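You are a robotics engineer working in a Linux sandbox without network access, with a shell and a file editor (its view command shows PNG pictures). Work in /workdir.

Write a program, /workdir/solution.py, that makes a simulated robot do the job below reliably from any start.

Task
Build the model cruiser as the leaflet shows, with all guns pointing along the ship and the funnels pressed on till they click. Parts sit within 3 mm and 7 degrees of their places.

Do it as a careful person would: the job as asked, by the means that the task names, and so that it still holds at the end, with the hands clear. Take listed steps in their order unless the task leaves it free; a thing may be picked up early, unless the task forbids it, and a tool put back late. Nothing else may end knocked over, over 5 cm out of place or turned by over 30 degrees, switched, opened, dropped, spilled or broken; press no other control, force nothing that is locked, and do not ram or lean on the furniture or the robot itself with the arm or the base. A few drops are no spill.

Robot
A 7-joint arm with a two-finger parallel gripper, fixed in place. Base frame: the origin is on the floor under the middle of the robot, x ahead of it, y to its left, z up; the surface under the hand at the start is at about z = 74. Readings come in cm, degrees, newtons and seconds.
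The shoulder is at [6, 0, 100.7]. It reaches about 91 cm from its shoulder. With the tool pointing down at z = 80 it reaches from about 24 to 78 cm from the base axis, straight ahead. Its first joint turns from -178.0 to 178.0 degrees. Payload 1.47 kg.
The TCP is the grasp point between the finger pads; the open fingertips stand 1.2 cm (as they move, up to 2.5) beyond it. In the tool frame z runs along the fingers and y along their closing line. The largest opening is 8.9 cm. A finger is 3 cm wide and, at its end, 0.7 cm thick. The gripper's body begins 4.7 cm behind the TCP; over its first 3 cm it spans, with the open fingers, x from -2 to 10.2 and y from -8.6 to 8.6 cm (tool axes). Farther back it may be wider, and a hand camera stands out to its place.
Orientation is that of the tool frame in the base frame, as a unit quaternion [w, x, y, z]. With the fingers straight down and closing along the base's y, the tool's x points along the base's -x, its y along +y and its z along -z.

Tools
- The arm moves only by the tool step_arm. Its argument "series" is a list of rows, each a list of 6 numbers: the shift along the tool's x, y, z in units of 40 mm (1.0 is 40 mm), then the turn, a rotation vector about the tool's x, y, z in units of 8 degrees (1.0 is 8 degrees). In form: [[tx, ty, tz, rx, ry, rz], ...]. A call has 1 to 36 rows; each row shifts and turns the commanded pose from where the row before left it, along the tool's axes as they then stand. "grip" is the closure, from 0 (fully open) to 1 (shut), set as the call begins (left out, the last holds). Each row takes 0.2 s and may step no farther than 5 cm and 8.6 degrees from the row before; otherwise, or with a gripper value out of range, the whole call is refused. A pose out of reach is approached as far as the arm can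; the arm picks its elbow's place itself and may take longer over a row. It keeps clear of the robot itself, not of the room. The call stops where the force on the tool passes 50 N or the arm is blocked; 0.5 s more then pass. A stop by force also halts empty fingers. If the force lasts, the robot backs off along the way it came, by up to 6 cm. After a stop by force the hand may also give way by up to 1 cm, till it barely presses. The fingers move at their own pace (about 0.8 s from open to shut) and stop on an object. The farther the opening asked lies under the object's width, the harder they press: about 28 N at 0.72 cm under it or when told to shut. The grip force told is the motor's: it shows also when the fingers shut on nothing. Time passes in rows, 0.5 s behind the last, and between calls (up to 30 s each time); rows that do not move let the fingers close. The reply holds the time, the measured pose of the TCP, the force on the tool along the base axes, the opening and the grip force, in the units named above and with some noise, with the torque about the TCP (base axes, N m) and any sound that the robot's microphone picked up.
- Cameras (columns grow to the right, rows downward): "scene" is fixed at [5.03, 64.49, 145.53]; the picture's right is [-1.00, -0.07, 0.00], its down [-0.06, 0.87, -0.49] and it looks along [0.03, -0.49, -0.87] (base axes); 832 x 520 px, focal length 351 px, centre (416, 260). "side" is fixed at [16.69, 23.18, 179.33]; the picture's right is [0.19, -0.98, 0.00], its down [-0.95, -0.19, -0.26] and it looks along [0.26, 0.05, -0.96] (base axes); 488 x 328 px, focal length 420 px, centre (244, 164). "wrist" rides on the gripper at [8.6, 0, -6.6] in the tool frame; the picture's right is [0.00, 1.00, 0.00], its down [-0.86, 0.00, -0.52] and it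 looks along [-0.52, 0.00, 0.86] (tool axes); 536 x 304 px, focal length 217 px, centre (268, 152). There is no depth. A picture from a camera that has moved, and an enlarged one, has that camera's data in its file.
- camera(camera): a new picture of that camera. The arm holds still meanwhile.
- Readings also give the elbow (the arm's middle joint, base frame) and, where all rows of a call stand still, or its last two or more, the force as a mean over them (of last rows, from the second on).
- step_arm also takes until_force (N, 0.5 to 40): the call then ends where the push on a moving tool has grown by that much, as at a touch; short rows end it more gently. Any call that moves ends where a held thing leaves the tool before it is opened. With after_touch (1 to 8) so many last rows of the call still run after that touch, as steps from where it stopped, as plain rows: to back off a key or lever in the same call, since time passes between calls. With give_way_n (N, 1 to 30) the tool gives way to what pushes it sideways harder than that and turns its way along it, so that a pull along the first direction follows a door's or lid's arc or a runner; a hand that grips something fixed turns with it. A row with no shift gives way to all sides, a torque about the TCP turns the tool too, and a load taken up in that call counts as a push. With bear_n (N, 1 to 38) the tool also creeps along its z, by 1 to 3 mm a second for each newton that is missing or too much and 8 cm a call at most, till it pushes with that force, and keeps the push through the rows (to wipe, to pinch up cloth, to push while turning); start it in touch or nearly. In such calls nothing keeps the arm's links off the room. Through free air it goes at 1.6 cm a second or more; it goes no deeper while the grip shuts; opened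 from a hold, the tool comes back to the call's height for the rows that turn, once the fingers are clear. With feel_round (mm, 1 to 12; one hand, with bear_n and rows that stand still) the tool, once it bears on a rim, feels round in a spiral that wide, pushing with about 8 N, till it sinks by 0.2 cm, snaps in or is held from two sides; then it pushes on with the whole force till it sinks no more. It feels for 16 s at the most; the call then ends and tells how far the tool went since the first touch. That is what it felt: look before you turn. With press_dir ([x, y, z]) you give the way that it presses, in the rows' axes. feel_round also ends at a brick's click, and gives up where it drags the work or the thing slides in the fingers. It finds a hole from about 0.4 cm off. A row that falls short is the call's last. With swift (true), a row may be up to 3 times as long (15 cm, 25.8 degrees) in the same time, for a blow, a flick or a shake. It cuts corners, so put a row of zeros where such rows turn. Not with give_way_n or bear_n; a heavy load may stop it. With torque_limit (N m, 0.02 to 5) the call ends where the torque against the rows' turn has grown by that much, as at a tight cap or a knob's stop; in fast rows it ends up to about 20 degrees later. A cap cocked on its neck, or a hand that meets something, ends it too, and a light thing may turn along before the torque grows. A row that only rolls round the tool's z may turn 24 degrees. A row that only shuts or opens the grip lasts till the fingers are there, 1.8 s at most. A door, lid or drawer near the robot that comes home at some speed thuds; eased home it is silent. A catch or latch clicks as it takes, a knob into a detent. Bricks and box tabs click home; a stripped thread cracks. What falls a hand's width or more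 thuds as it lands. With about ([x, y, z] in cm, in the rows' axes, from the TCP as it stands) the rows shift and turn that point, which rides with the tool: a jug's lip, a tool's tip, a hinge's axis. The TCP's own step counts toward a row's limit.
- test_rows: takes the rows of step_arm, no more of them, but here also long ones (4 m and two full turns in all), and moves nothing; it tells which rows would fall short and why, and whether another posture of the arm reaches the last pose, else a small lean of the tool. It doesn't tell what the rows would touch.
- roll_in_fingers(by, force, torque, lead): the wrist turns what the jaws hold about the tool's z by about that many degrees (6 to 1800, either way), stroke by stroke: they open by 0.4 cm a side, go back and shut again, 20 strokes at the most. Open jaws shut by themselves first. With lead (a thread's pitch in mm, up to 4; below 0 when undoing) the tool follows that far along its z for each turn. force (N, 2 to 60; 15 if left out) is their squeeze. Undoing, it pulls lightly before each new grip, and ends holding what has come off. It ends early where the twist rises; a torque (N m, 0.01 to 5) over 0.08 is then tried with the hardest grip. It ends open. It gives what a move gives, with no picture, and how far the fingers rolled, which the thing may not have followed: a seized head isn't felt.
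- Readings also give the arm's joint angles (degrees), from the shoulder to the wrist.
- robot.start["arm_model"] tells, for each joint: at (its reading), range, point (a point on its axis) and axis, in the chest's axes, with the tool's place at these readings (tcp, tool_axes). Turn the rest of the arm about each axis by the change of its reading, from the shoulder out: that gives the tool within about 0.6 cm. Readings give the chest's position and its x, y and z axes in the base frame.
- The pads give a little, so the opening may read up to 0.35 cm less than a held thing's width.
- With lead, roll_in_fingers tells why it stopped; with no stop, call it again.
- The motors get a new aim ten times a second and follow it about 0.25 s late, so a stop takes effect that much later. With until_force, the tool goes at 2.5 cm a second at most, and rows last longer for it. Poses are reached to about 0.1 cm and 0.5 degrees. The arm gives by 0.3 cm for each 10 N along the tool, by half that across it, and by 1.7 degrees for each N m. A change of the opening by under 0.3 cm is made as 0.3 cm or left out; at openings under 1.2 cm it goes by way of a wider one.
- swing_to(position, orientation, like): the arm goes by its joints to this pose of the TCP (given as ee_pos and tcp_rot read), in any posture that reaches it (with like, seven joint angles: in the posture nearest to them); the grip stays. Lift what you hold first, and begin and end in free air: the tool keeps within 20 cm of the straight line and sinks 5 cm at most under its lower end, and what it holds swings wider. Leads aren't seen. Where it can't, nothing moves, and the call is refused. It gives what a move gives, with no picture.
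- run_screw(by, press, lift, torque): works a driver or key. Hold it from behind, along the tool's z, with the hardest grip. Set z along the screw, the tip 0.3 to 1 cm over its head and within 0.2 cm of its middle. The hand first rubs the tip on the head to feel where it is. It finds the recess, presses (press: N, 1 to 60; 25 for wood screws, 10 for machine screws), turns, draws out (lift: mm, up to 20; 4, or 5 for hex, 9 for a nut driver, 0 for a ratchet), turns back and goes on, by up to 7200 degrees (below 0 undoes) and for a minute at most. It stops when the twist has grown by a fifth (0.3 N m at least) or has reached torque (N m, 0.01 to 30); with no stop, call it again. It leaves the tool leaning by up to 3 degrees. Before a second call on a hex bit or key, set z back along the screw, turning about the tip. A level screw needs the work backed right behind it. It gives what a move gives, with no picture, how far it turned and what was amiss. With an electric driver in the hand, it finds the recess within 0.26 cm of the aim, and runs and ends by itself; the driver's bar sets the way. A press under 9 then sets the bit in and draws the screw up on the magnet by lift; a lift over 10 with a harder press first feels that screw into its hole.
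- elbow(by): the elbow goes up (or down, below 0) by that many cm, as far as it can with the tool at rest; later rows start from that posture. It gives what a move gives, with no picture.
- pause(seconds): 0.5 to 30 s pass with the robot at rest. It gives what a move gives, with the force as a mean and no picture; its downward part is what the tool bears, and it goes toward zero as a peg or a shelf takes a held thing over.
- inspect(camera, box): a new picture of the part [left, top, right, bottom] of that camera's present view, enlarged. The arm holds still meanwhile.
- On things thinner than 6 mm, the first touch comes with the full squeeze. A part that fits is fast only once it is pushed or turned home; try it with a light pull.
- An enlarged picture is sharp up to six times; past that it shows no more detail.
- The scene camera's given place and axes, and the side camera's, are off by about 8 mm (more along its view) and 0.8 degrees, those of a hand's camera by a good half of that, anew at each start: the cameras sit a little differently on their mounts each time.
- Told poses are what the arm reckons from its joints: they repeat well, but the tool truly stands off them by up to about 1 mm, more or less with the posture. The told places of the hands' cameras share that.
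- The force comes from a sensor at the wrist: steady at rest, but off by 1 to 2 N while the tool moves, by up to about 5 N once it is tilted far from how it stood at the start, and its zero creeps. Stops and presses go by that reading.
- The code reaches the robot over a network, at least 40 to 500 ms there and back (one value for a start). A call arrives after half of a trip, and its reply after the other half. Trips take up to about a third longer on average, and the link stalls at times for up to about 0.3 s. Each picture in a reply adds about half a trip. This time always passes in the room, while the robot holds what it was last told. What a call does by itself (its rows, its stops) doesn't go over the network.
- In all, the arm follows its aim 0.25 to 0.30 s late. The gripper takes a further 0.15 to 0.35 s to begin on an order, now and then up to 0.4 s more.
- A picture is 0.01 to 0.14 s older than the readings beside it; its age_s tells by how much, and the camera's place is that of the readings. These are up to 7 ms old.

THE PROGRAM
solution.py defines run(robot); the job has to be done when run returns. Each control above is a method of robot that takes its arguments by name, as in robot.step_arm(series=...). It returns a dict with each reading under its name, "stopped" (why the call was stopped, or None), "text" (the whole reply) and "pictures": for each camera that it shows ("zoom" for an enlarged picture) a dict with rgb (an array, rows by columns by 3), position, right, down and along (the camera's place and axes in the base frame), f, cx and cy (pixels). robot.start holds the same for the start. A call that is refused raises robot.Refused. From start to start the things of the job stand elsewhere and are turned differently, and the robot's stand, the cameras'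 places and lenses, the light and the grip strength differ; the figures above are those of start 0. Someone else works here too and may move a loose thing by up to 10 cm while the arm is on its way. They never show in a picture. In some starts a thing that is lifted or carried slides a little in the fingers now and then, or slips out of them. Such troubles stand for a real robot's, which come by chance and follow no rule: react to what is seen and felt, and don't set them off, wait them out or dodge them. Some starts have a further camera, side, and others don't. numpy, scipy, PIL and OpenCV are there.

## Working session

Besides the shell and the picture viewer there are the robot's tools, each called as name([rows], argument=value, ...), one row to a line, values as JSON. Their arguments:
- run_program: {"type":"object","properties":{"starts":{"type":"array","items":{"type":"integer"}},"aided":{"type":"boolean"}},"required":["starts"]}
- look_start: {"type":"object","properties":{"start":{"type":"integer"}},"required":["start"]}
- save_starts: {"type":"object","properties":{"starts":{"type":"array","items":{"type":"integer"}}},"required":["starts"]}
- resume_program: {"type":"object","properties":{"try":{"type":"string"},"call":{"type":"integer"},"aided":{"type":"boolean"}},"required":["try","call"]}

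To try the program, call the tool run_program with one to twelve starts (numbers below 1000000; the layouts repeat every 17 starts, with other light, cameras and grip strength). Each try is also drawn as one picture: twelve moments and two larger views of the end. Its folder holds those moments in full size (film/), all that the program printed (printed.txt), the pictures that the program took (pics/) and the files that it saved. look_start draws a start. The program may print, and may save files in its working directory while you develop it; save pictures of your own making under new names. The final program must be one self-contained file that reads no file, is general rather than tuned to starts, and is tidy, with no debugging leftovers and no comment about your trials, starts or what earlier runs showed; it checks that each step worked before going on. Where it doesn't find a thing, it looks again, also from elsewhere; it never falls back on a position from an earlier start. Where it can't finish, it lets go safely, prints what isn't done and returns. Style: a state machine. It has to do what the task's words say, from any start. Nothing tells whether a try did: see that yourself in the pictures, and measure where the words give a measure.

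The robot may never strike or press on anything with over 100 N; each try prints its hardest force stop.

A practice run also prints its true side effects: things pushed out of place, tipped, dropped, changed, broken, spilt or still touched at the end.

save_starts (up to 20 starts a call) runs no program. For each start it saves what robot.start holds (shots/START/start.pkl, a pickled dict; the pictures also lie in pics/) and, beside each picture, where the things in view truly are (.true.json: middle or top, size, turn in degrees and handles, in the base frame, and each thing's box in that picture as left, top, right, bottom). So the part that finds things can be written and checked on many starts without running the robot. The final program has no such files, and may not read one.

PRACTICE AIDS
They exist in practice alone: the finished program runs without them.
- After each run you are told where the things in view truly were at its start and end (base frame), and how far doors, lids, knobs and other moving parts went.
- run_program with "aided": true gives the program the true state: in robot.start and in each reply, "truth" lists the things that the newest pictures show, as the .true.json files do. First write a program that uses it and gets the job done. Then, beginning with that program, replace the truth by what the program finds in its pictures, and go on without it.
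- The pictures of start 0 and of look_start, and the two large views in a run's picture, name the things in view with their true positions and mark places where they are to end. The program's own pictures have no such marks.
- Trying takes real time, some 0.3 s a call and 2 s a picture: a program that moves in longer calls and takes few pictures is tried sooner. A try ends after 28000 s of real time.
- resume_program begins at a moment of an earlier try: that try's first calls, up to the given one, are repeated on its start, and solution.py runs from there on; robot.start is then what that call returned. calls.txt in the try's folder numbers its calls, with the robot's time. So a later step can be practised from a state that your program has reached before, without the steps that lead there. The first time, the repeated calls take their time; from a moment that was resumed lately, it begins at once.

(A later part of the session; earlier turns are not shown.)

run_program(starts=[141,143,145,146,147,148,149,150,151,152,153,154], aided=false)

```text
start 141: the program ran to its end; ended at 1141 s after 577 calls; force stops 0; side effects: none; picture: runs/044_start141/film.png
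truly, at the start (base frame, cm): cruiser hull middle [51.3, 48.8, 78.3], turned -45.0 degrees; small turret middle [32.6, 46.1, 74.7], turned -48.0 degrees; small turret middle [26.7, 67.9, 74.7], turned 46.0 degrees; small turret middle [45.5, 23.2, 74.7], turned 51.0 degrees; small turret middle [37.2, 27.9, 74.7], turned 11.0 degrees; twin turret middle [35.4, 78.5, 74.8], turned -140.0 degrees; lifeboat middle [19.4, 43.5, 74.7], turned 28.0 degrees; twin turret middle [30.0, 36.6, 74.8], turned 59.0 degrees; lifeboat middle [53.2, 9.9, 74.7], turned 168.0 degrees; deckhouse middle [43.8, 35.9, 75.4], turned -43.0 degrees; bridge middle [25.6, 56.1, 75.0], turned -71.0 degrees; wheelhouse middle [32.1, 54.5, 74.9], turned -21.0 degrees; mast middle [72.5, 25.3, 80.5], turned -29.0 degrees; lookout tub middle [49.3, 17.8, 74.6], turned 157.0 degrees; mast middle [74.8, 29.5, 80.5], turned -29.0 degrees; lookout tub middle [16.2, 47.9, 74.6], turned 82.0 degrees
truly, at the end (base frame, cm): cruiser hull middle [51.3, 48.8, 78.3], turned -45.0 degrees; small turret middle [42.6, 52.9, 81.7], turned -45.0 degrees; small turret middle [60.1, 44.8, 81.7], turned 135.0 degrees; small turret middle [47.2, 57.6, 81.7], turned -45.0 degrees; small turret middle [55.4, 40.1, 81.7], turned 135.0 degrees; twin turret middle [64.9, 35.3, 82.2], turned 135.0 degrees; lifeboat middle [53.7, 51.2, 81.7], turned -45.0 degrees; twin turret middle [37.7, 62.4, 82.2], turned -45.0 degrees; lifeboat middle [48.9, 46.4, 81.7], turned -45.0 degrees; deckhouse middle [51.3, 48.9, 82.4], turned -45.0 degrees; bridge middle [45.1, 55.1, 84.2], turned -45.0 degrees; wheelhouse middle [45.2, 55.0, 85.7], turned -45.0 degrees; mast middle [42.1, 58.1, 87.1], turned -75.0 degrees; lookout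 tub middle [60.6, 39.5, 89.8], turned -38.0 degrees; mast middle [60.6, 39.6, 87.1], turned -90.0 degrees; lookout tub middle [42.1, 58.2, 89.8], turned 157.0 degrees
The cruiser is built.

start 143: the program ran to its end; ended at 990 s after 542 calls; force stops 0; side effects: none; picture: runs/044_start143/film.png
truly, at the start (base frame, cm): cruiser hull middle [51.3, 48.8, 78.3], turned -45.0 degrees; small turret middle [40.3, 33.2, 74.7], turned 68.0 degrees; small turret middle [31.6, 54.2, 74.7], turned 35.0 degrees; small turret middle [36.0, 29.2, 74.7], turned -70.0 degrees; small turret middle [54.3, 27.0, 74.7], turned 13.0 degrees; twin turret middle [23.7, 40.6, 74.8], turned 73.0 degrees; lifeboat middle [34.9, 41.2, 74.7], turned -38.0 degrees; twin turret middle [55.9, 12.4, 74.8], turned -134.0 degrees; lifeboat middle [27.5, 31.5, 74.7], turned 79.0 degrees; deckhouse middle [45.9, 39.5, 75.4], turned -40.0 degrees; bridge middle [12.1, 50.2, 75.0], turned -135.0 degrees; wheelhouse middle [43.3, 27.2, 74.9], turned -75.0 degrees; mast middle [65.6, 17.2, 80.5], turned -16.0 degrees; lookout tub middle [61.3, 26.4, 74.6], turned -136.0 degrees; mast middle [66.9, 21.8, 80.5], turned -16.0 degrees; lookout tub middle [25.5, 54.3, 74.6], turned 43.0 degrees
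truly, at the end (base frame, cm): cruiser hull middle [51.3, 48.8, 78.3], turned -45.0 degrees; small turret middle [47.2, 57.6, 81.7], turned -45.0 degrees; small turret middle [55.4, 40.1, 81.7], turned 135.0 degrees; small turret middle [60.0, 44.8, 81.7], turned 135.0 degrees; small turret middle [42.6, 52.9, 81.7], turned -45.0 degrees; twin turret middle [37.7, 62.5, 82.2], turned -45.0 degrees; lifeboat middle [48.9, 46.5, 81.7], turned 135.0 degrees; twin turret middle [64.9, 35.3, 82.2], turned 135.0 degrees; lifeboat middle [53.7, 51.2, 81.7], turned -45.0 degrees; deckhouse middle [51.3, 48.8, 82.4], turned -45.0 degrees; bridge middle [45.1, 55.1, 84.2], turned -45.0 degrees; wheelhouse middle [45.2, 55.0, 85.7], turned -45.0 degrees; mast middle [60.6, 39.6, 87.1], turned -135.0 degrees; lookout tub middle [60.5, 39.6, 89.8], turned -151.0 degrees; mast middle [42.0, 58.1, 87.1], turned 45.0 degrees; lookout tub middle [42.0, 58.2, 89.8], turned 179.0 degrees
The cruiser is built.

start 145: the program ran to its end; ended at 1029 s after 569 calls; force stops 0; side effects: none; picture: runs/044_start145/film.png
truly, at the start (base frame, cm): cruiser hull middle [44.2, 48.8, 78.3], turned -45.0 degrees; small turret middle [37.6, 67.4, 74.7], turned -44.0 degrees; small turret middle [14.4, 56.0, 74.7], turned 27.0 degrees; small turret middle [29.5, 32.5, 74.7], turned 133.0 degrees; small turret middle [28.8, 39.6, 74.7], turned -48.0 degrees; twin turret middle [6.8, 50.5, 74.8], turned 4.0 degrees; lifeboat middle [20.5, 51.7, 74.7], turned 98.0 degrees; twin turret middle [52.1, 11.5, 74.8], turned -140.0 degrees; lifeboat middle [68.2, 41.2, 74.7], turned -12.0 degrees; deckhouse middle [36.9, 41.8, 75.4], turned -47.0 degrees; bridge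 middle [14.9, 47.6, 75.0], turned -145.0 degrees; wheelhouse middle [41.8, 21.3, 74.9], turned 5.0 degrees; mast middle [58.1, 17.4, 80.5], turned -67.0 degrees; lookout tub middle [36.1, 23.3, 74.6], turned 92.0 degrees; mast middle [62.5, 19.3, 80.5], turned -67.0 degrees; lookout tub middle [23.8, 68.8, 74.6], turned 108.0 degrees
truly, at the end (base frame, cm): cruiser hull middle [44.2, 48.8, 78.3], turned -45.0 degrees; small turret middle [52.9, 44.8, 81.7], turned 135.0 degrees; small turret middle [35.5, 52.9, 81.7], turned -45.0 degrees; small turret middle [48.3, 40.1, 81.7], turned 135.0 degrees; small turret middle [40.1, 57.6, 81.7], turned -45.0 degrees; twin turret middle [30.6, 62.4, 82.2], turned -45.0 degrees; lifeboat middle [41.8, 46.5, 81.7], turned -45.0 degrees; twin turret middle [57.9, 35.2, 82.2], turned 135.0 degrees; lifeboat middle [46.6, 51.3, 81.7], turned -45.0 degrees; deckhouse middle [44.2, 48.9, 82.4], turned -45.0 degrees; bridge middle [38.0, 55.1, 84.2], turned -45.0 degrees; wheelhouse middle [38.2, 54.9, 85.7], turned 135.0 degrees; mast middle [35.0, 58.1, 87.1], turned -136.0 degrees; lookout tub middle [53.6, 39.6, 89.8], turned -145.0 degrees; mast middle [53.5, 39.6, 87.1], turned -136.0 degrees; lookout tub middle [35.0, 58.2, 89.8], turned -30.0 degrees
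The cruiser is built.

start 146: the program ran to its end; ended at 1109 s after 542 calls; force stops 0; side effects: none; picture: runs/044_start146/film.png
truly, at the start (base frame, cm): cruiser hull middle [49.6, 50.6, 78.3], turned -46.0 degrees; small turret middle [30.3, 56.4, 74.7], turned 111.0 degrees; small turret middle [19.1, 50.2, 74.7], turned -27.0 degrees; small turret middle [81.3, 29.8, 74.7], turned 41.0 degrees; small turret middle [55.1, 16.2, 74.7], turned 74.0 degrees; twin turret middle [22.6, 42.1, 74.8], turned -46.0 degrees; lifeboat middle [44.0, 43.4, 74.7], turned -54.0 degrees; twin turret middle [58.1, 24.1, 74.8], turned 147.0 degrees; lifeboat middle [51.3, 21.7, 74.7], turned 46.0 degrees; deckhouse middle [42.9, 37.8, 75.4], turned -45.0 degrees; bridge middle [16.4, 58.6, 75.0], turned -69.0 degrees; wheelhouse middle [42.9, 29.3, 74.9], turned -154.0 degrees; mast middle [66.1, 16.3, 80.5], turned -22.0 degrees; lookout tub middle [49.0, 13.2, 74.6], turned 3.0 degrees; mast middle [67.9, 20.7, 80.5], turned -22.0 degrees; lookout tub middle [53.2, 60.7, 74.6], turned 127.0 degrees
truly, at the end (base frame, cm): cruiser hull middle [49.7, 50.6, 78.3], turned -46.0 degrees; small turret middle [53.6, 41.8, 81.7], turned 134.0 degrees; small turret middle [45.7, 59.4, 81.7], turned -46.0 degrees; small turret middle [58.3, 46.4, 81.7], turned 132.0 degrees; small turret middle [41.0, 54.9, 81.7], turned -46.0 degrees; twin turret middle [63.0, 36.8, 82.2], turned 134.0 degrees; lifeboat middle [52.1, 53.0, 81.7], turned -46.0 degrees; twin turret middle [36.3, 64.5, 82.2], turned -46.0 degrees; lifeboat middle [47.2, 48.2, 81.7], turned -46.0 degrees; deckhouse middle [49.7, 50.6, 82.4], turned -46.0 degrees; bridge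 middle [43.6, 57.0, 84.2], turned -46.0 degrees; wheelhouse middle [43.8, 56.9, 85.7], turned -46.0 degrees; mast middle [58.7, 41.2, 87.1], turned -136.0 degrees; lookout tub middle [58.7, 41.3, 89.8], turned -73.0 degrees; mast middle [40.6, 60.1, 87.1], turned -46.0 degrees; lookout tub middle [40.6, 60.1, 89.8], turned -99.0 degrees
The cruiser is built.

start 147: the program ran to its end; ended at 1124 s after 585 calls; force stops 0; side effects: none; picture: runs/044_start147/film.png
truly, at the start (base frame, cm): cruiser hull middle [47.8, 52.4, 78.3], turned -45.0 degrees; small turret middle [29.8, 36.3, 74.7], turned 53.0 degrees; small turret middle [26.0, 60.7, 74.7], turned -52.0 degrees; small turret middle [52.4, 9.8, 74.7], turned -126.0 degrees; small turret middle [54.2, 32.7, 74.7], turned -19.0 degrees; twin turret middle [37.3, 74.9, 74.8], turned -43.0 degrees; lifeboat middle [37.8, 32.4, 74.7], turned 22.0 degrees; twin turret middle [75.7, 31.7, 74.8], turned 47.0 degrees; lifeboat middle [19.6, 45.4, 74.7], turned -16.0 degrees; deckhouse middle [39.9, 42.1, 75.4], turned -54.0 degrees; bridge middle [17.4, 53.2, 75.0], turned -67.0 degrees; wheelhouse middle [29.2, 77.3, 74.9], turned 153.0 degrees; mast middle [53.9, 19.9, 80.5], turned -58.0 degrees; lookout tub middle [44.5, 21.2, 74.6], turned 143.0 degrees; mast middle [58.0, 22.5, 80.5], turned -58.0 degrees; lookout tub middle [21.2, 68.5, 74.6], turned 150.0 degrees
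truly, at the end (base frame, cm): cruiser hull middle [47.8, 52.4, 78.3], turned -45.0 degrees; small turret middle [43.7, 61.1, 81.7], turned -45.0 degrees; small turret middle [51.8, 43.7, 81.7], turned 135.0 degrees; small turret middle [39.1, 56.4, 81.7], turned -45.0 degrees; small turret middle [56.5, 48.3, 81.7], turned 135.0 degrees; twin turret middle [34.2, 66.0, 82.2], turned -45.0 degrees; lifeboat middle [50.2, 54.8, 81.7], turned 135.0 degrees; twin turret middle [61.4, 38.7, 82.2], turned 135.0 degrees; lifeboat middle [45.4, 50.0, 81.7], turned 135.0 degrees; deckhouse middle [47.8, 52.4, 82.4], turned -45.0 degrees; bridge middle [41.6, 58.6, 84.2], turned -45.0 degrees; wheelhouse middle [41.7, 58.5, 85.7], turned 134.0 degrees; mast middle [57.0, 43.1, 87.1], turned 46.0 degrees; lookout tub middle [57.0, 43.1, 89.8], turned 23.0 degrees; mast middle [38.5, 61.6, 87.1], turned -120.0 degrees; lookout tub middle [38.6, 61.7, 89.8], turned -165.0 degrees
The cruiser is built.

start 148: the program ran to its end; ended at 1167 s after 555 calls; force stops 0; side effects: none; picture: runs/044_start148/film.png
truly, at the start (base frame, cm): cruiser hull middle [54.8, 38.2, 78.3], turned -45.0 degrees; small turret middle [30.6, 50.8, 74.7], turned 133.0 degrees; small turret middle [29.2, 38.9, 74.7], turned 15.0 degrees; small turret middle [80.0, 18.9, 74.7], turned -152.0 degrees; small turret middle [54.5, 10.9, 74.7], turned 132.0 degrees; twin turret middle [46.8, 58.8, 74.8], turned -50.0 degrees; lifeboat middle [56.4, 17.8, 74.7], turned 99.0 degrees; twin turret middle [63.2, 14.4, 74.8], turned 52.0 degrees; lifeboat middle [60.9, -1.6, 74.7], turned 171.0 degrees; deckhouse middle [46.1, 32.1, 75.4], turned 131.0 degrees; bridge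 middle [20.6, 44.2, 75.0], turned -77.0 degrees; wheelhouse middle [44.5, 15.6, 74.9], turned 107.0 degrees; mast middle [65.4, 5.7, 80.5], turned -41.0 degrees; lookout tub middle [52.6, 5.2, 74.6], turned 63.0 degrees; mast middle [68.5, 9.3, 80.5], turned -41.0 degrees; lookout tub middle [18.3, 36.4, 74.6], turned -164.0 degrees
truly, at the end (base frame, cm): cruiser hull middle [54.8, 38.2, 78.3], turned -45.0 degrees; small turret middle [46.1, 42.3, 81.7], turned -45.0 degrees; small turret middle [58.9, 29.5, 81.7], turned 135.0 degrees; small turret middle [63.6, 34.2, 81.7], turned 135.0 degrees; small turret middle [50.8, 47.0, 81.7], turned -45.0 degrees; twin turret middle [68.4, 24.6, 82.2], turned 134.0 degrees; lifeboat middle [57.3, 40.6, 81.7], turned 135.0 degrees; twin turret middle [41.2, 51.9, 82.2], turned -45.0 degrees; lifeboat middle [52.5, 35.8, 81.7], turned 135.0 degrees; deckhouse middle [54.9, 38.2, 82.4], turned -45.0 degrees; bridge middle [48.7, 44.4, 84.2], turned -45.0 degrees; wheelhouse middle [48.8, 44.3, 85.7], turned 135.0 degrees; mast middle [64.1, 28.9, 87.1], turned -135.0 degrees; lookout tub middle [45.5, 47.5, 89.8], turned -162.0 degrees; mast middle [45.6, 47.5, 87.1], turned -74.0 degrees; lookout tub middle [64.2, 28.9, 89.8], turned -106.0 degrees
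The cruiser is built.

start 149: the program ran to its end; ended at 949 s after 509 calls; force stops 0; side effects: none; picture: runs/044_start149/film.png
truly, at the start (base frame, cm): cruiser hull middle [44.2, 48.8, 78.3], turned -45.0 degrees; small turret middle [7.4, 48.9, 74.7], turned -161.0 degrees; small turret middle [19.9, 57.0, 74.7], turned 44.0 degrees; small turret middle [31.2, 36.7, 74.7], turned -90.0 degrees; small turret middle [70.6, 27.9, 74.7], turned -167.0 degrees; twin turret middle [14.7, 46.9, 74.8], turned -132.0 degrees; lifeboat middle [41.5, 64.6, 74.7], turned 172.0 degrees; twin turret middle [53.0, 24.7, 74.8], turned -75.0 degrees; lifeboat middle [33.0, 30.6, 74.7], turned -148.0 degrees; deckhouse middle [34.7, 43.5, 75.4], turned -49.0 degrees; bridge middle [29.8, 76.2, 75.0], turned -151.0 degrees; wheelhouse middle [24.9, 71.6, 74.9], turned 140.0 degrees; mast middle [59.2, 16.6, 80.5], turned -38.0 degrees; lookout tub middle [65.0, 41.1, 74.6], turned 173.0 degrees; mast middle [62.2, 20.4, 80.5], turned -38.0 degrees; lookout tub middle [18.8, 62.6, 74.6], turned -141.0 degrees
truly, at the end (base frame, cm): cruiser hull middle [44.2, 48.8, 78.3], turned -45.0 degrees; small turret middle [48.3, 40.1, 81.7], turned 135.0 degrees; small turret middle [35.5, 52.9, 81.7], turned -45.0 degrees; small turret middle [52.9, 44.8, 81.7], turned 135.0 degrees; small turret middle [40.2, 57.6, 81.7], turned -45.0 degrees; twin turret middle [57.8, 35.2, 82.2], turned 135.0 degrees; lifeboat middle [46.6, 51.2, 81.7], turned 135.0 degrees; twin turret middle [30.6, 62.4, 82.2], turned -45.0 degrees; lifeboat middle [41.9, 46.4, 81.7], turned -45.0 degrees; deckhouse middle [44.3, 48.8, 82.4], turned -45.0 degrees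; bridge middle [38.1, 55.0, 84.2], turned -45.0 degrees; wheelhouse middle [38.2, 54.9, 85.7], turned 135.0 degrees; mast middle [53.5, 39.6, 87.1], turned 46.0 degrees; lookout tub middle [53.5, 39.6, 89.8], turned -96.0 degrees; lookout tub middle [35.1, 58.1, 89.8], turned -2.0 degrees; funnel middle [48.2, 44.9, 85.9], turned -45.0 degrees
The cruiser is built.

start 150: the program ran to its end; ended at 1166 s after 591 calls; force stops 0; side effects: none; picture: runs/044_start150/film.png
truly, at the start (base frame, cm): cruiser hull middle [51.3, 48.8, 78.3], turned -45.0 degrees; small turret middle [12.4, 53.2, 74.7], turned 100.0 degrees; small turret middle [16.8, 49.6, 74.7], turned 42.0 degrees; small turret middle [60.3, 8.5, 74.7], turned -107.0 degrees; small turret middle [74.8, 18.8, 74.7], turned -98.0 degrees; twin turret middle [24.5, 59.6, 74.8], turned -22.0 degrees; lifeboat middle [34.1, 28.1, 74.7], turned 142.0 degrees; twin turret middle [55.7, 14.9, 74.8], turned 65.0 degrees; lifeboat middle [51.4, 27.9, 74.7], turned 107.0 degrees; deckhouse middle [41.9, 40.6, 75.4], turned -55.0 degrees; bridge middle [39.3, 73.8, 75.0], turned -118.0 degrees; wheelhouse middle [41.9, 30.9, 74.9], turned -141.0 degrees; mast middle [63.3, 18.3, 80.5], turned -55.0 degrees; lookout tub middle [53.7, 58.8, 74.6], turned 137.0 degrees; mast middle [67.2, 21.1, 80.5], turned -55.0 degrees; lookout tub middle [30.1, 40.5, 74.6], turned 79.0 degrees
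truly, at the end (base frame, cm): cruiser hull middle [51.3, 48.8, 78.3], turned -45.0 degrees; small turret middle [42.5, 52.9, 81.7], turned -45.0 degrees; small turret middle [47.2, 57.6, 81.7], turned -45.0 degrees; small turret middle [55.4, 40.1, 81.7], turned 135.0 degrees; small turret middle [60.1, 44.8, 81.7], turned 135.0 degrees; twin turret middle [37.7, 62.5, 82.2], turned -45.0 degrees; lifeboat middle [53.7, 51.2, 81.7], turned 135.0 degrees; twin turret middle [64.9, 35.2, 82.2], turned 135.0 degrees; lifeboat middle [48.9, 46.4, 81.7], turned 135.0 degrees; deckhouse middle [51.3, 48.8, 82.4], turned -45.0 degrees; bridge middle [45.1, 55.0, 84.2], turned -45.0 degrees; wheelhouse middle [45.2, 54.9, 85.7], turned 135.0 degrees; mast middle [60.6, 39.6, 87.1], turned -90.0 degrees; lookout tub middle [42.1, 58.1, 89.8], turned 16.0 degrees; mast middle [42.0, 58.1, 87.1], turned -31.0 degrees; lookout tub middle [60.5, 39.6, 89.8], turned -117.0 degrees
The cruiser is built.

start 151: the program ran to its end; ended at 1105 s after 569 calls; force stops 0; side effects: none; picture: runs/044_start151/film.png
truly, at the start (base frame, cm): cruiser hull middle [50.6, 40.4, 78.3], turned -49.0 degrees; small turret middle [30.2, 63.7, 74.7], turned -59.0 degrees; small turret middle [24.6, 49.6, 74.7], turned -121.0 degrees; small turret middle [35.6, 25.9, 74.7], turned 20.0 degrees; small turret middle [33.4, 21.1, 74.7], turned -45.0 degrees; twin turret middle [23.0, 36.0, 74.8], turned -172.0 degrees; lifeboat middle [13.9, 49.1, 74.7], turned 70.0 degrees; twin turret middle [52.3, 23.5, 74.8], turned 122.0 degrees; lifeboat middle [41.1, 18.8, 74.7], turned -177.0 degrees; deckhouse middle [38.5, 33.1, 75.4], turned -45.0 degrees; bridge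 middle [8.4, 40.9, 75.0], turned 134.0 degrees; wheelhouse middle [31.8, 29.9, 74.9], turned -127.0 degrees; mast middle [64.6, 7.1, 80.5], turned -19.0 degrees; lookout tub middle [19.7, 28.1, 74.6], turned 106.0 degrees; mast middle [66.2, 11.6, 80.5], turned -19.0 degrees; lookout tub middle [14.5, 37.7, 74.6], turned -22.0 degrees
truly, at the end (base frame, cm): cruiser hull middle [50.6, 40.4, 78.3], turned -49.0 degrees; small turret middle [42.2, 45.1, 81.7], turned -49.0 degrees; small turret middle [47.1, 49.5, 81.7], turned -49.0 degrees; small turret middle [54.1, 31.5, 81.7], turned 131.0 degrees; small turret middle [59.0, 35.8, 81.7], turned 131.0 degrees; twin turret middle [38.0, 55.0, 82.2], turned -49.0 degrees; lifeboat middle [48.0, 38.2, 81.7], turned 131.0 degrees; twin turret middle [63.2, 25.9, 82.2], turned 130.0 degrees; lifeboat middle [53.2, 42.7, 81.7], turned 131.0 degrees; deckhouse middle [50.6, 40.5, 82.4], turned -49.0 degrees; bridge middle [44.9, 47.1, 84.2], turned -49.0 degrees; wheelhouse middle [45.0, 47.0, 85.7], turned 132.0 degrees; mast middle [42.0, 50.3, 87.1], turned 86.0 degrees; lookout tub middle [59.2, 30.6, 89.8], turned 146.0 degrees; mast middle [59.2, 30.6, 87.1], turned 41.0 degrees; lookout tub middle [41.9, 50.3, 89.8], turned -140.0 degrees
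The cruiser is built.

start 152: the program ran to its end; ended at 1051 s after 577 calls; force stops 0; side effects: none; picture: runs/044_start152/film.png
truly, at the start (base frame, cm): cruiser hull middle [47.8, 52.4, 78.3], turned -45.0 degrees; small turret middle [28.1, 46.8, 74.7], turned 47.0 degrees; small turret middle [15.3, 49.3, 74.7], turned -98.0 degrees; small turret middle [53.3, 15.5, 74.7], turned -62.0 degrees; small turret middle [45.8, 21.1, 74.7], turned 107.0 degrees; twin turret middle [25.4, 57.5, 74.8], turned 28.0 degrees; lifeboat middle [47.1, 66.5, 74.7], turned -85.0 degrees; twin turret middle [76.0, 34.2, 74.8], turned -55.0 degrees; lifeboat middle [30.6, 32.9, 74.7], turned 53.0 degrees; deckhouse middle [38.7, 45.8, 75.4], turned -43.0 degrees; bridge middle [29.9, 40.5, 75.0], turned -158.0 degrees; wheelhouse middle [26.2, 35.5, 74.9], turned 84.0 degrees; mast middle [52.1, 24.3, 80.5], turned -38.0 degrees; lookout tub middle [69.0, 20.0, 74.6], turned -154.0 degrees; mast middle [55.0, 28.1, 80.5], turned -38.0 degrees; lookout tub middle [17.4, 57.6, 74.6], turned 49.0 degrees
truly, at the end (base frame, cm): cruiser hull middle [47.8, 52.4, 78.3], turned -45.0 degrees; small turret middle [56.6, 48.3, 81.7], turned 136.0 degrees; small turret middle [51.8, 43.7, 81.7], turned 135.0 degrees; small turret middle [39.0, 56.4, 81.7], turned -45.0 degrees; small turret middle [43.7, 61.1, 81.7], turned -45.0 degrees; twin turret middle [34.2, 66.0, 82.2], turned -45.0 degrees; lifeboat middle [45.3, 50.0, 81.7], turned 135.0 degrees; twin turret middle [61.4, 38.8, 82.2], turned 135.0 degrees; lifeboat middle [50.2, 54.8, 81.7], turned -45.0 degrees; deckhouse middle [47.8, 52.4, 82.4], turned -45.0 degrees; bridge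 middle [41.6, 58.6, 84.2], turned -45.0 degrees; wheelhouse middle [41.7, 58.5, 85.7], turned -45.0 degrees; mast middle [38.5, 61.6, 87.1], turned -60.0 degrees; lookout tub middle [57.0, 43.2, 89.8], turned -25.0 degrees; mast middle [57.1, 43.1, 87.1], turned 69.0 degrees; lookout tub middle [38.5, 61.7, 89.8], turned 151.0 degrees
The cruiser is built.

start 153: the program ran to its end; ended at 969 s after 529 calls; force stops 0; side effects: none; picture: runs/044_start153/film.png
truly, at the start (base frame, cm): cruiser hull middle [47.2, 46.6, 78.3], turned -45.0 degrees; small turret middle [23.2, 65.5, 74.7], turned -143.0 degrees; small turret middle [32.9, 24.4, 74.7], turned -87.0 degrees; small turret middle [73.5, 36.1, 74.7], turned -130.0 degrees; small turret middle [50.6, 5.7, 74.7], turned -49.0 degrees; twin turret middle [29.1, 52.1, 74.8], turned 128.0 degrees; lifeboat middle [15.1, 45.4, 74.7], turned 131.0 degrees; twin turret middle [63.3, 18.4, 74.8], turned 140.0 degrees; lifeboat middle [57.6, 6.8, 74.7], turned 34.0 degrees; deckhouse middle [37.4, 35.0, 75.4], turned -31.0 degrees; bridge middle [19.7, 61.0, 75.0], turned -136.0 degrees; wheelhouse middle [24.3, 35.0, 74.9], turned 135.0 degrees; mast middle [50.8, 20.2, 80.5], turned -44.0 degrees; lookout tub middle [66.3, 12.1, 74.6], turned 41.0 degrees; mast middle [54.2, 23.7, 80.5], turned -44.0 degrees; lookout tub middle [40.7, 64.9, 74.6], turned -130.0 degrees
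truly, at the end (base frame, cm): cruiser hull middle [47.2, 46.6, 78.3], turned -45.0 degrees; small turret middle [38.5, 50.8, 81.7], turned -45.0 degrees; small turret middle [51.2, 37.9, 81.7], turned 135.0 degrees; small turret middle [55.9, 42.5, 81.7], turned 135.0 degrees; small turret middle [43.2, 55.4, 81.7], turned -45.0 degrees; twin turret middle [60.8, 33.0, 82.2], turned 135.0 degrees; lifeboat middle [49.6, 49.1, 81.7], turned -45.0 degrees; twin turret middle [33.7, 60.3, 82.2], turned -45.0 degrees; lifeboat middle [44.8, 44.2, 81.7], turned 135.0 degrees; deckhouse middle [47.2, 46.7, 82.4], turned -45.0 degrees; bridge middle [41.1, 52.9, 84.2], turned -45.0 degrees; wheelhouse middle [41.2, 52.8, 85.7], turned 134.0 degrees; mast middle [38.0, 56.0, 87.1], turned -135.0 degrees; lookout tub middle [38.0, 56.0, 89.8], turned -46.0 degrees; mast middle [56.4, 37.4, 87.1], turned -91.0 degrees; lookout tub middle [56.4, 37.4, 89.8], turned -45.0 degrees
The cruiser is built.

start 154: the program ran to its end; ended at 1098 s after 578 calls; force stops 0; side effects: none; picture: runs/044_start154/film.png
truly, at the start (base frame, cm): cruiser hull middle [46.4, 63.5, 78.3], turned -48.0 degrees; small turret middle [25.5, 50.3, 74.7], turned 36.0 degrees; small turret middle [15.9, 52.3, 74.7], turned -85.0 degrees; small turret middle [70.4, 42.5, 74.7], turned 159.0 degrees; small turret middle [67.0, 29.5, 74.7], turned -130.0 degrees; twin turret middle [16.0, 68.4, 74.8], turned -43.0 degrees; lifeboat middle [30.0, 45.5, 74.7], turned -84.0 degrees; twin turret middle [53.3, 37.3, 74.8], turned 102.0 degrees; lifeboat middle [39.2, 41.4, 74.7], turned 128.0 degrees; deckhouse middle [42.1, 51.8, 75.4], turned -36.0 degrees; bridge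 middle [10.9, 64.6, 75.0], turned -79.0 degrees; wheelhouse middle [21.9, 53.8, 74.9], turned 21.0 degrees; mast middle [59.9, 31.2, 80.5], turned -45.0 degrees; lookout tub middle [18.3, 59.4, 74.6], turned 61.0 degrees; mast middle [63.3, 34.6, 80.5], turned -45.0 degrees; lookout tub middle [22.2, 63.3, 74.6], turned -99.0 degrees
truly, at the end (base frame, cm): cruiser hull middle [46.4, 63.5, 78.3], turned -48.0 degrees; small turret middle [37.9, 68.0, 81.7], turned -47.0 degrees; small turret middle [42.7, 72.4, 81.7], turned -47.0 degrees; small turret middle [55.0, 59.1, 81.7], turned 133.0 degrees; small turret middle [50.2, 54.6, 81.7], turned 132.0 degrees; twin turret middle [33.5, 77.7, 82.2], turned -47.0 degrees; lifeboat middle [48.9, 65.8, 81.7], turned 132.0 degrees; twin turret middle [59.5, 49.3, 82.2], turned 133.0 degrees; lifeboat middle [43.9, 61.2, 81.7], turned -47.0 degrees; deckhouse middle [46.5, 63.5, 82.4], turned -48.0 degrees; bridge middle [40.6, 70.0, 84.2], turned -48.0 degrees; wheelhouse middle [40.7, 69.8, 85.7], turned 132.0 degrees; mast middle [37.6, 73.2, 87.1], turned 72.0 degrees; lookout tub middle [37.6, 73.2, 89.8], turned 103.0 degrees; mast middle [55.3, 53.8, 87.1], turned -107.0 degrees; lookout tub middle [55.2, 53.9, 89.8], turned 176.0 degrees
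The cruiser is built.
```

```bash
cd /workdir; ls runs/044_start141 runs/044_start141/film; head -c 1500 runs/044_start141/calls.txt; echo; for r in runs/044_*; do echo $r $(cat $r/printed.txt | tr '\n' ' ' | cut -c1-200); done
```

```text
runs/044_start141:
calls.txt
film
film.png
pics
printed.txt
solution.py

runs/044_start141/film:
00_0s.png
01_33s.png
02_71s.png
03_136s.png
04_195s.png
05_276s.png
06_382s.png
07_526s.png
08_725s.png
09_852s.png
10_997s.png
11_1141s.png
1 4.0 s step_arm
2 5.9 s swing_to
3 11.1 s step_arm
4 12.4 s pause
5 12.6 s camera
6 16.8 s step_arm
7 18.1 s pause
8 18.4 s inspect
9 21.8 s step_arm
10 23.0 s pause
11 23.3 s inspect
12 26.9 s step_arm
13 28.1 s pause
14 28.4 s inspect
15 32.0 s step_arm
16 33.3 s pause
17 33.6 s inspect
18 36.9 s step_arm
19 38.2 s pause
20 38.4 s inspect
21 41.9 s step_arm
22 43.1 s pause
23 43.4 s inspect
24 45.0 s swing_to
25 50.9 s step_arm
26 52.2 s pause
27 52.7 s inspect
28 55.8 s step_arm
29 57.1 s pause
30 57.4 s inspect
31 65.5 s step_arm
32 66.8 s pause
33 67.0 s inspect
34 70.8 s step_arm
35 72.1 s pause
36 72.4 s inspect
37 93.5 s step_arm
38 99.9 s step_arm
39 101.1 s step_arm
40 102.3 s pause
41 102.6 s inspect
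42 104.2 s step_arm
43 107.2 s step_arm
44 109.5 s step_arm
45 111.4 s step_arm
46 119.7 s step_arm
47 120.9 s step_arm
48 128.3 s step_arm
49 129.9 s step_arm
50 131.9 s step_arm
51 135.5 s step_arm
52 137.4 s swing_to
53 143.8 s step_arm
54 145.1 s pause
55 145.4 s inspect
56 149.3 s step_arm
57 154.9 s step_arm
58 156.1 s step_arm
59 157.5 s pause
60 157.7 s inspect
61 159.3 s step_arm
62 162.3 s step_arm
63 164.7 s step_arm
64 166.5 s step_arm
65 169.1 s step_arm
66 170.4 s pause
67 170.7 s inspect
68 171.1 s inspect
69 174.4 s step_arm
70 175.6 s pause
71 175.9 s inspect
72 176.2 s inspect
73 181.2 s step_arm
74 182.2 s step_arm
75 183.7 s step_arm
76 185.7 s step_arm
77 187.0 s pause
78 187.4 s inspect
79 187.8 s inspect
80 190.2 s step_arm
81 195.0 s step_arm
8
runs/044_start141 The cruiser is built.
runs/044_start143 The cruiser is built.
runs/044_start145 The cruiser is built.
runs/044_start146 The cruiser is built.
runs/044_start147 The cruiser is built.
runs/044_start148 The cruiser is built.
runs/044_start149 The cruiser is built.
runs/044_start150 The cruiser is built.
runs/044_start151 The cruiser is built.
runs/044_start152 The cruiser is built.
runs/044_start153 The cruiser is built.
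runs/044_start154 The cruiser is built.
```

View /workdir/runs/044_start149/film.png

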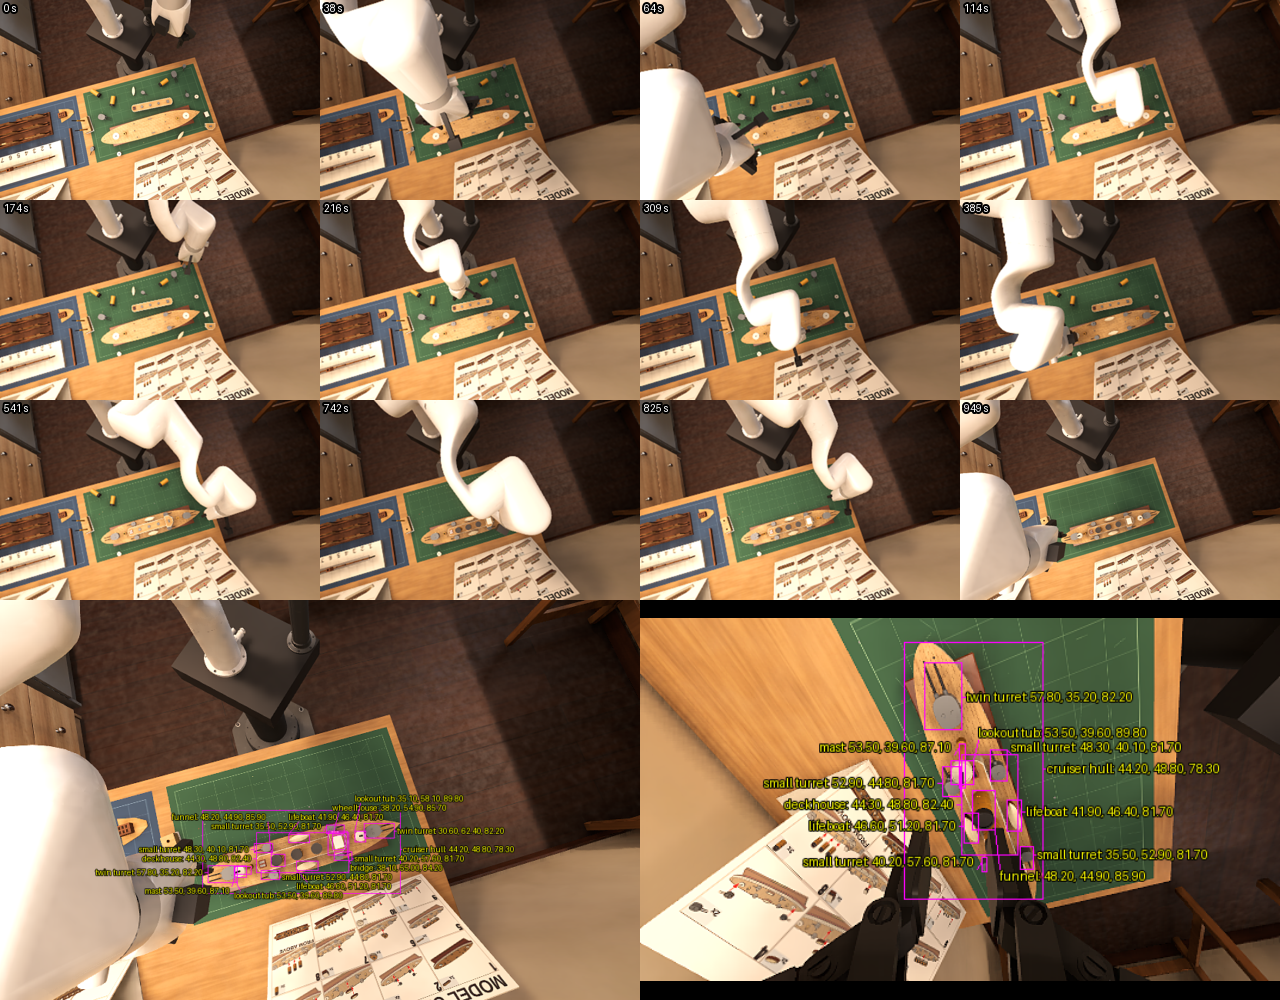

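```bash
cd /workdir; ls runs/044_start141/pics | tail -8; cat runs/044_start141/pics/$(ls runs/044_start141/pics | grep json | tail -1); python3 - <<'E'
from PIL import Image, ImageDraw
import glob
runs=sorted(glob.glob('runs/044_start*'))
w,h=536,304
M=Image.new('RGB',(w*3,h*4))
for k,r in enumerate(runs):
    fs=sorted(glob.glob(r+'/pics/*.png')+glob.glob(r+'/pics/*.jpg'))
    i=Image.open(fs[-2]).convert('RGB'); ImageDraw.Draw(i).text((5,5),r[-3:]+' '+fs[-2].split('/')[-1],fill=(255,0,0))
    M.paste(i,((k%3)*w,(k//3)*h))
M.save('v/m.png')
E
```

```text
620_zoom.json
620_zoom.png
625_zoom.json
625_zoom.png
628_zoom.json
628_zoom.png
631_zoom.json
631_zoom.png
{"position": [66.52, 24.52, 103.89], "right": [-0.9382, -0.3461, -0.0019], "down": [-0.2412, 0.65, 0.7207], "along": [-0.2481, 0.6765, -0.6934], "f": 392.4, "cx": 270.0, "cy": 210.4, "age_s": 0.049}
```

View /workdir/v/m.png

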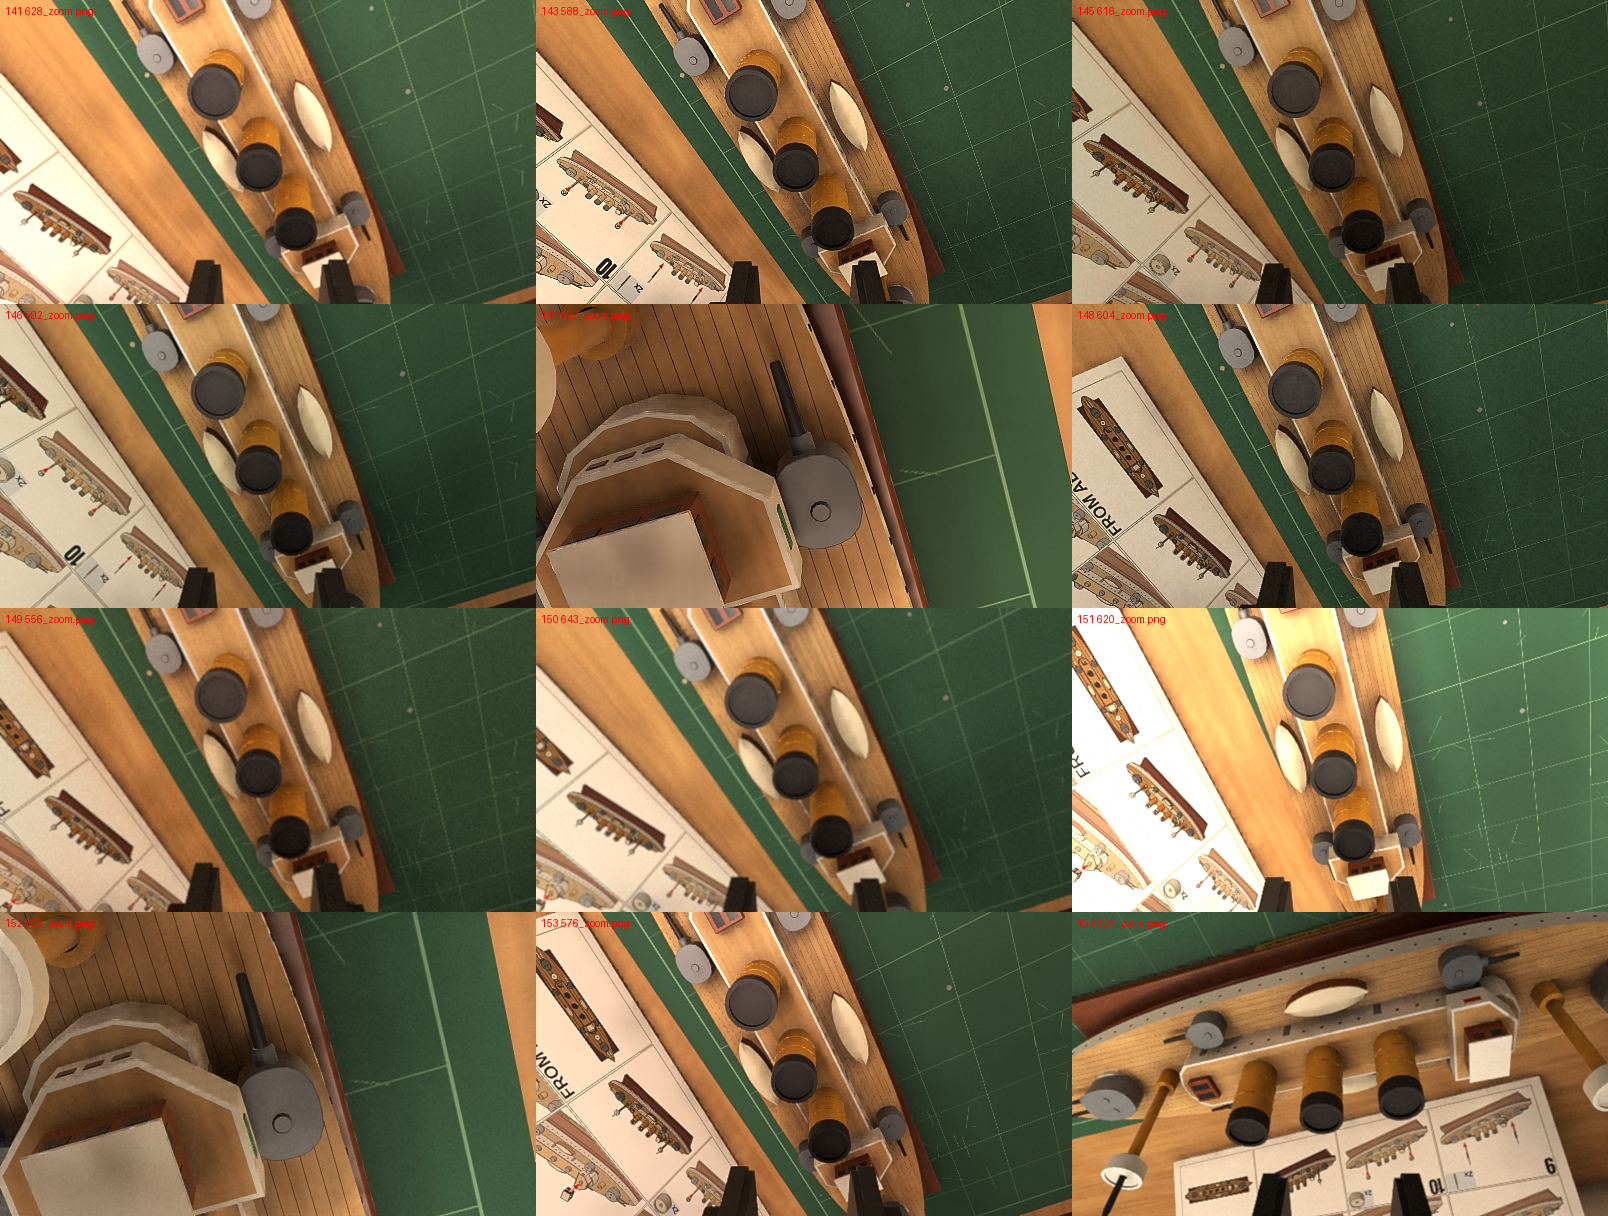

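```bash
cd /workdir; python3 - <<'E'
from PIL import Image, ImageDraw
import glob
w,h=536,304
M=Image.new('RGB',(w*3,h*2))
for row,r in enumerate(['runs/044_start147','runs/044_start152']):
    fs=sorted(glob.glob(r+'/pics/*.png'))
    for c,j in enumerate((-5,-4,-3)):
        i=Image.open(fs[j]).convert('RGB'); ImageDraw.Draw(i).text((5,5),r[-3:]+' '+fs[j].split('/')[-1],fill=(255,0,0))
        M.paste(i,(c*w,row*h))
M.save('v/m.png')
E
sed -n 1,30p solution.py; echo ...; grep -n "#" solution.py | cut -c1-175 | sed 's/^\([0-9]*\):.*#/\1 #/' | head -130
```

```text
"""Builds the model cruiser as its leaflet shows.

Each part of the kit is modelled by a few convex solids. The models are found in the wrist camera's pictures by their
edges, and they also tell where the hand has room. The state machine Builder, at the end of the file, goes

    FIND_HULL > SURVEY > CHOOSE > APPROACH > GRASP > CARRY > ALIGN > LOWER (> PRESS) > RELEASE > CHECK > CHOOSE ...

till all seats are filled, then INSPECT > FINISH. A part that cannot go to its seat in one grasp is set down on the mat
and gripped anew. SEARCH and STUDY find what has been moved or dropped, RETHINK deals with a part that has slid in the
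fingers, and FIND_AGAIN with a ship that has shifted.

Lengths are in cm and angles in degrees. A pose is a 4 x 4 matrix, in the base frame unless said otherwise.
"""
import collections
import enum
import functools
import itertools
import math

import cv2
import numpy as np
from scipy import fft, ndimage, optimize, spatial
from scipy.spatial.transform import Rotation

# ---------------------------------------------------------------- geometry

DEG = math.pi / 180
UP = np.array([0.0, 0.0, 1.0])


...
25 # ---------------------------------------------------------------- geometry
104 # A painted piece of surface: points on it, and for each its outward normal times the area that it stands for.
106 # A figure on a face: its edges, and its inside as a patch.
248 # ---------------------------------------------------------------- the kit
249 # A part's frame has its origin in the middle of its foot, z up and x toward the stern.
252 # above the table
254 # Where the pads may close: the closing line's heading, its middle (x, y), the width there,
255 # the range of z that they may touch, and how much worse it is than the plainest grip.
256 # A rough grip is given in a frame of its own, and touches the part skew cm to either side of its line.
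259 # The paints as logarithms against white: least and most lightness, red over green, blue over green.
260 # They hold for a top; a wall looks darker and warmer by WALL_SHADE. Of black, only the lightness counts.
336 # above the boats
337 # across two funnel stubs
386 # the stand, which bow and stern overhang
410 # A deckhouse on its side is taken by its foot and its deck, one that is upside down by an end.
415 # The leaflet's steps: each seat is a kind of part, the seat or hull that it stands on, and where.
439 # ---------------------------------------------------------------- the arm's build
538 # ---------------------------------------------------------------- seeing
766 # ---------------------------------------------------------------- moving
881 # ---------------------------------------------------------------- the bench
883 # how much fatter or thinner than they are things may look
884 # kept round the hand on its way: empty, and with a part that may slide in it
897 # whether it is known that it need not be fetched before its turn
898 # whether it has been moved out of another part's way
914 # (kind, the hand's orientation on it) of the grasps that have not worked
1048 # as bright as white, where the camera may clip
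1079 # ---------------------------------------------------------------- finding things
1081 # about the hull, in its axes
1082 # the heights of the tops that a falling part may land on
1083 # by which a fit of thin guns may be off
1084 # the least score of a fit that counts as the thing being there
1090 # the reaches of a fit in a near view
1319 # ---------------------------------------------------------------- choosing a grasp
1321 # How a thing gets to a goal: the grip's width, the opening to come with, and the thing's pose in the hand.
1324 # the hand comes and goes this far along its fingers
1325 # above what a part goes onto
1326 # how much wider than the part the fingers open
1327 # how much wider they come to it
1329 # ways to draw a part out from under something
1382 # the pads touch along their ends, and must reach well past that line
1556 # leaning fingers may have to let go of a low part early
1606 # ---------------------------------------------------------------- the job
1611 # on the table, in the hull's axes
1612 # how much narrower than a part the fingers are told to close
1613 # newtons
1614 # newtons on a funnel, till it clicks
1615 # cm that the arm gives for each newton
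1616 # of each seat
1617 # heights at which a part may be let go over the mat; the last ones in need
1620 # in the tool's axes
1624 # Where a part is tried after it has landed on top of what it should go onto: along the line of sight, and across it.
1627 # What a step may break off with; the hand must not be left holding or touching things then.
1640 # whether it has to be looked for once it is set down
1642 # as it is known to have been gripped, and as it was last seen
1643 # where its foot is to end, as last seen
1695 # of the hull and all round it
1696 # places on the mat
1698 # whether the plan ends at the seat, not on the mat
1700 # what may have happened to the ship since it was last looked over
1702 # names of seats
1719 # What the states share
1883 # it may have turned on its peg
1997 # The states
2045 # the small turrets
2113 # it may point another way than it seemed to
2228 # something is in the way
2271 # so that it slides down a chamfer
2281 # The touch shows how far off the part was misjudged along the line of sight.
2312 # a mast has to come to rest upright before the fingers leave it
```

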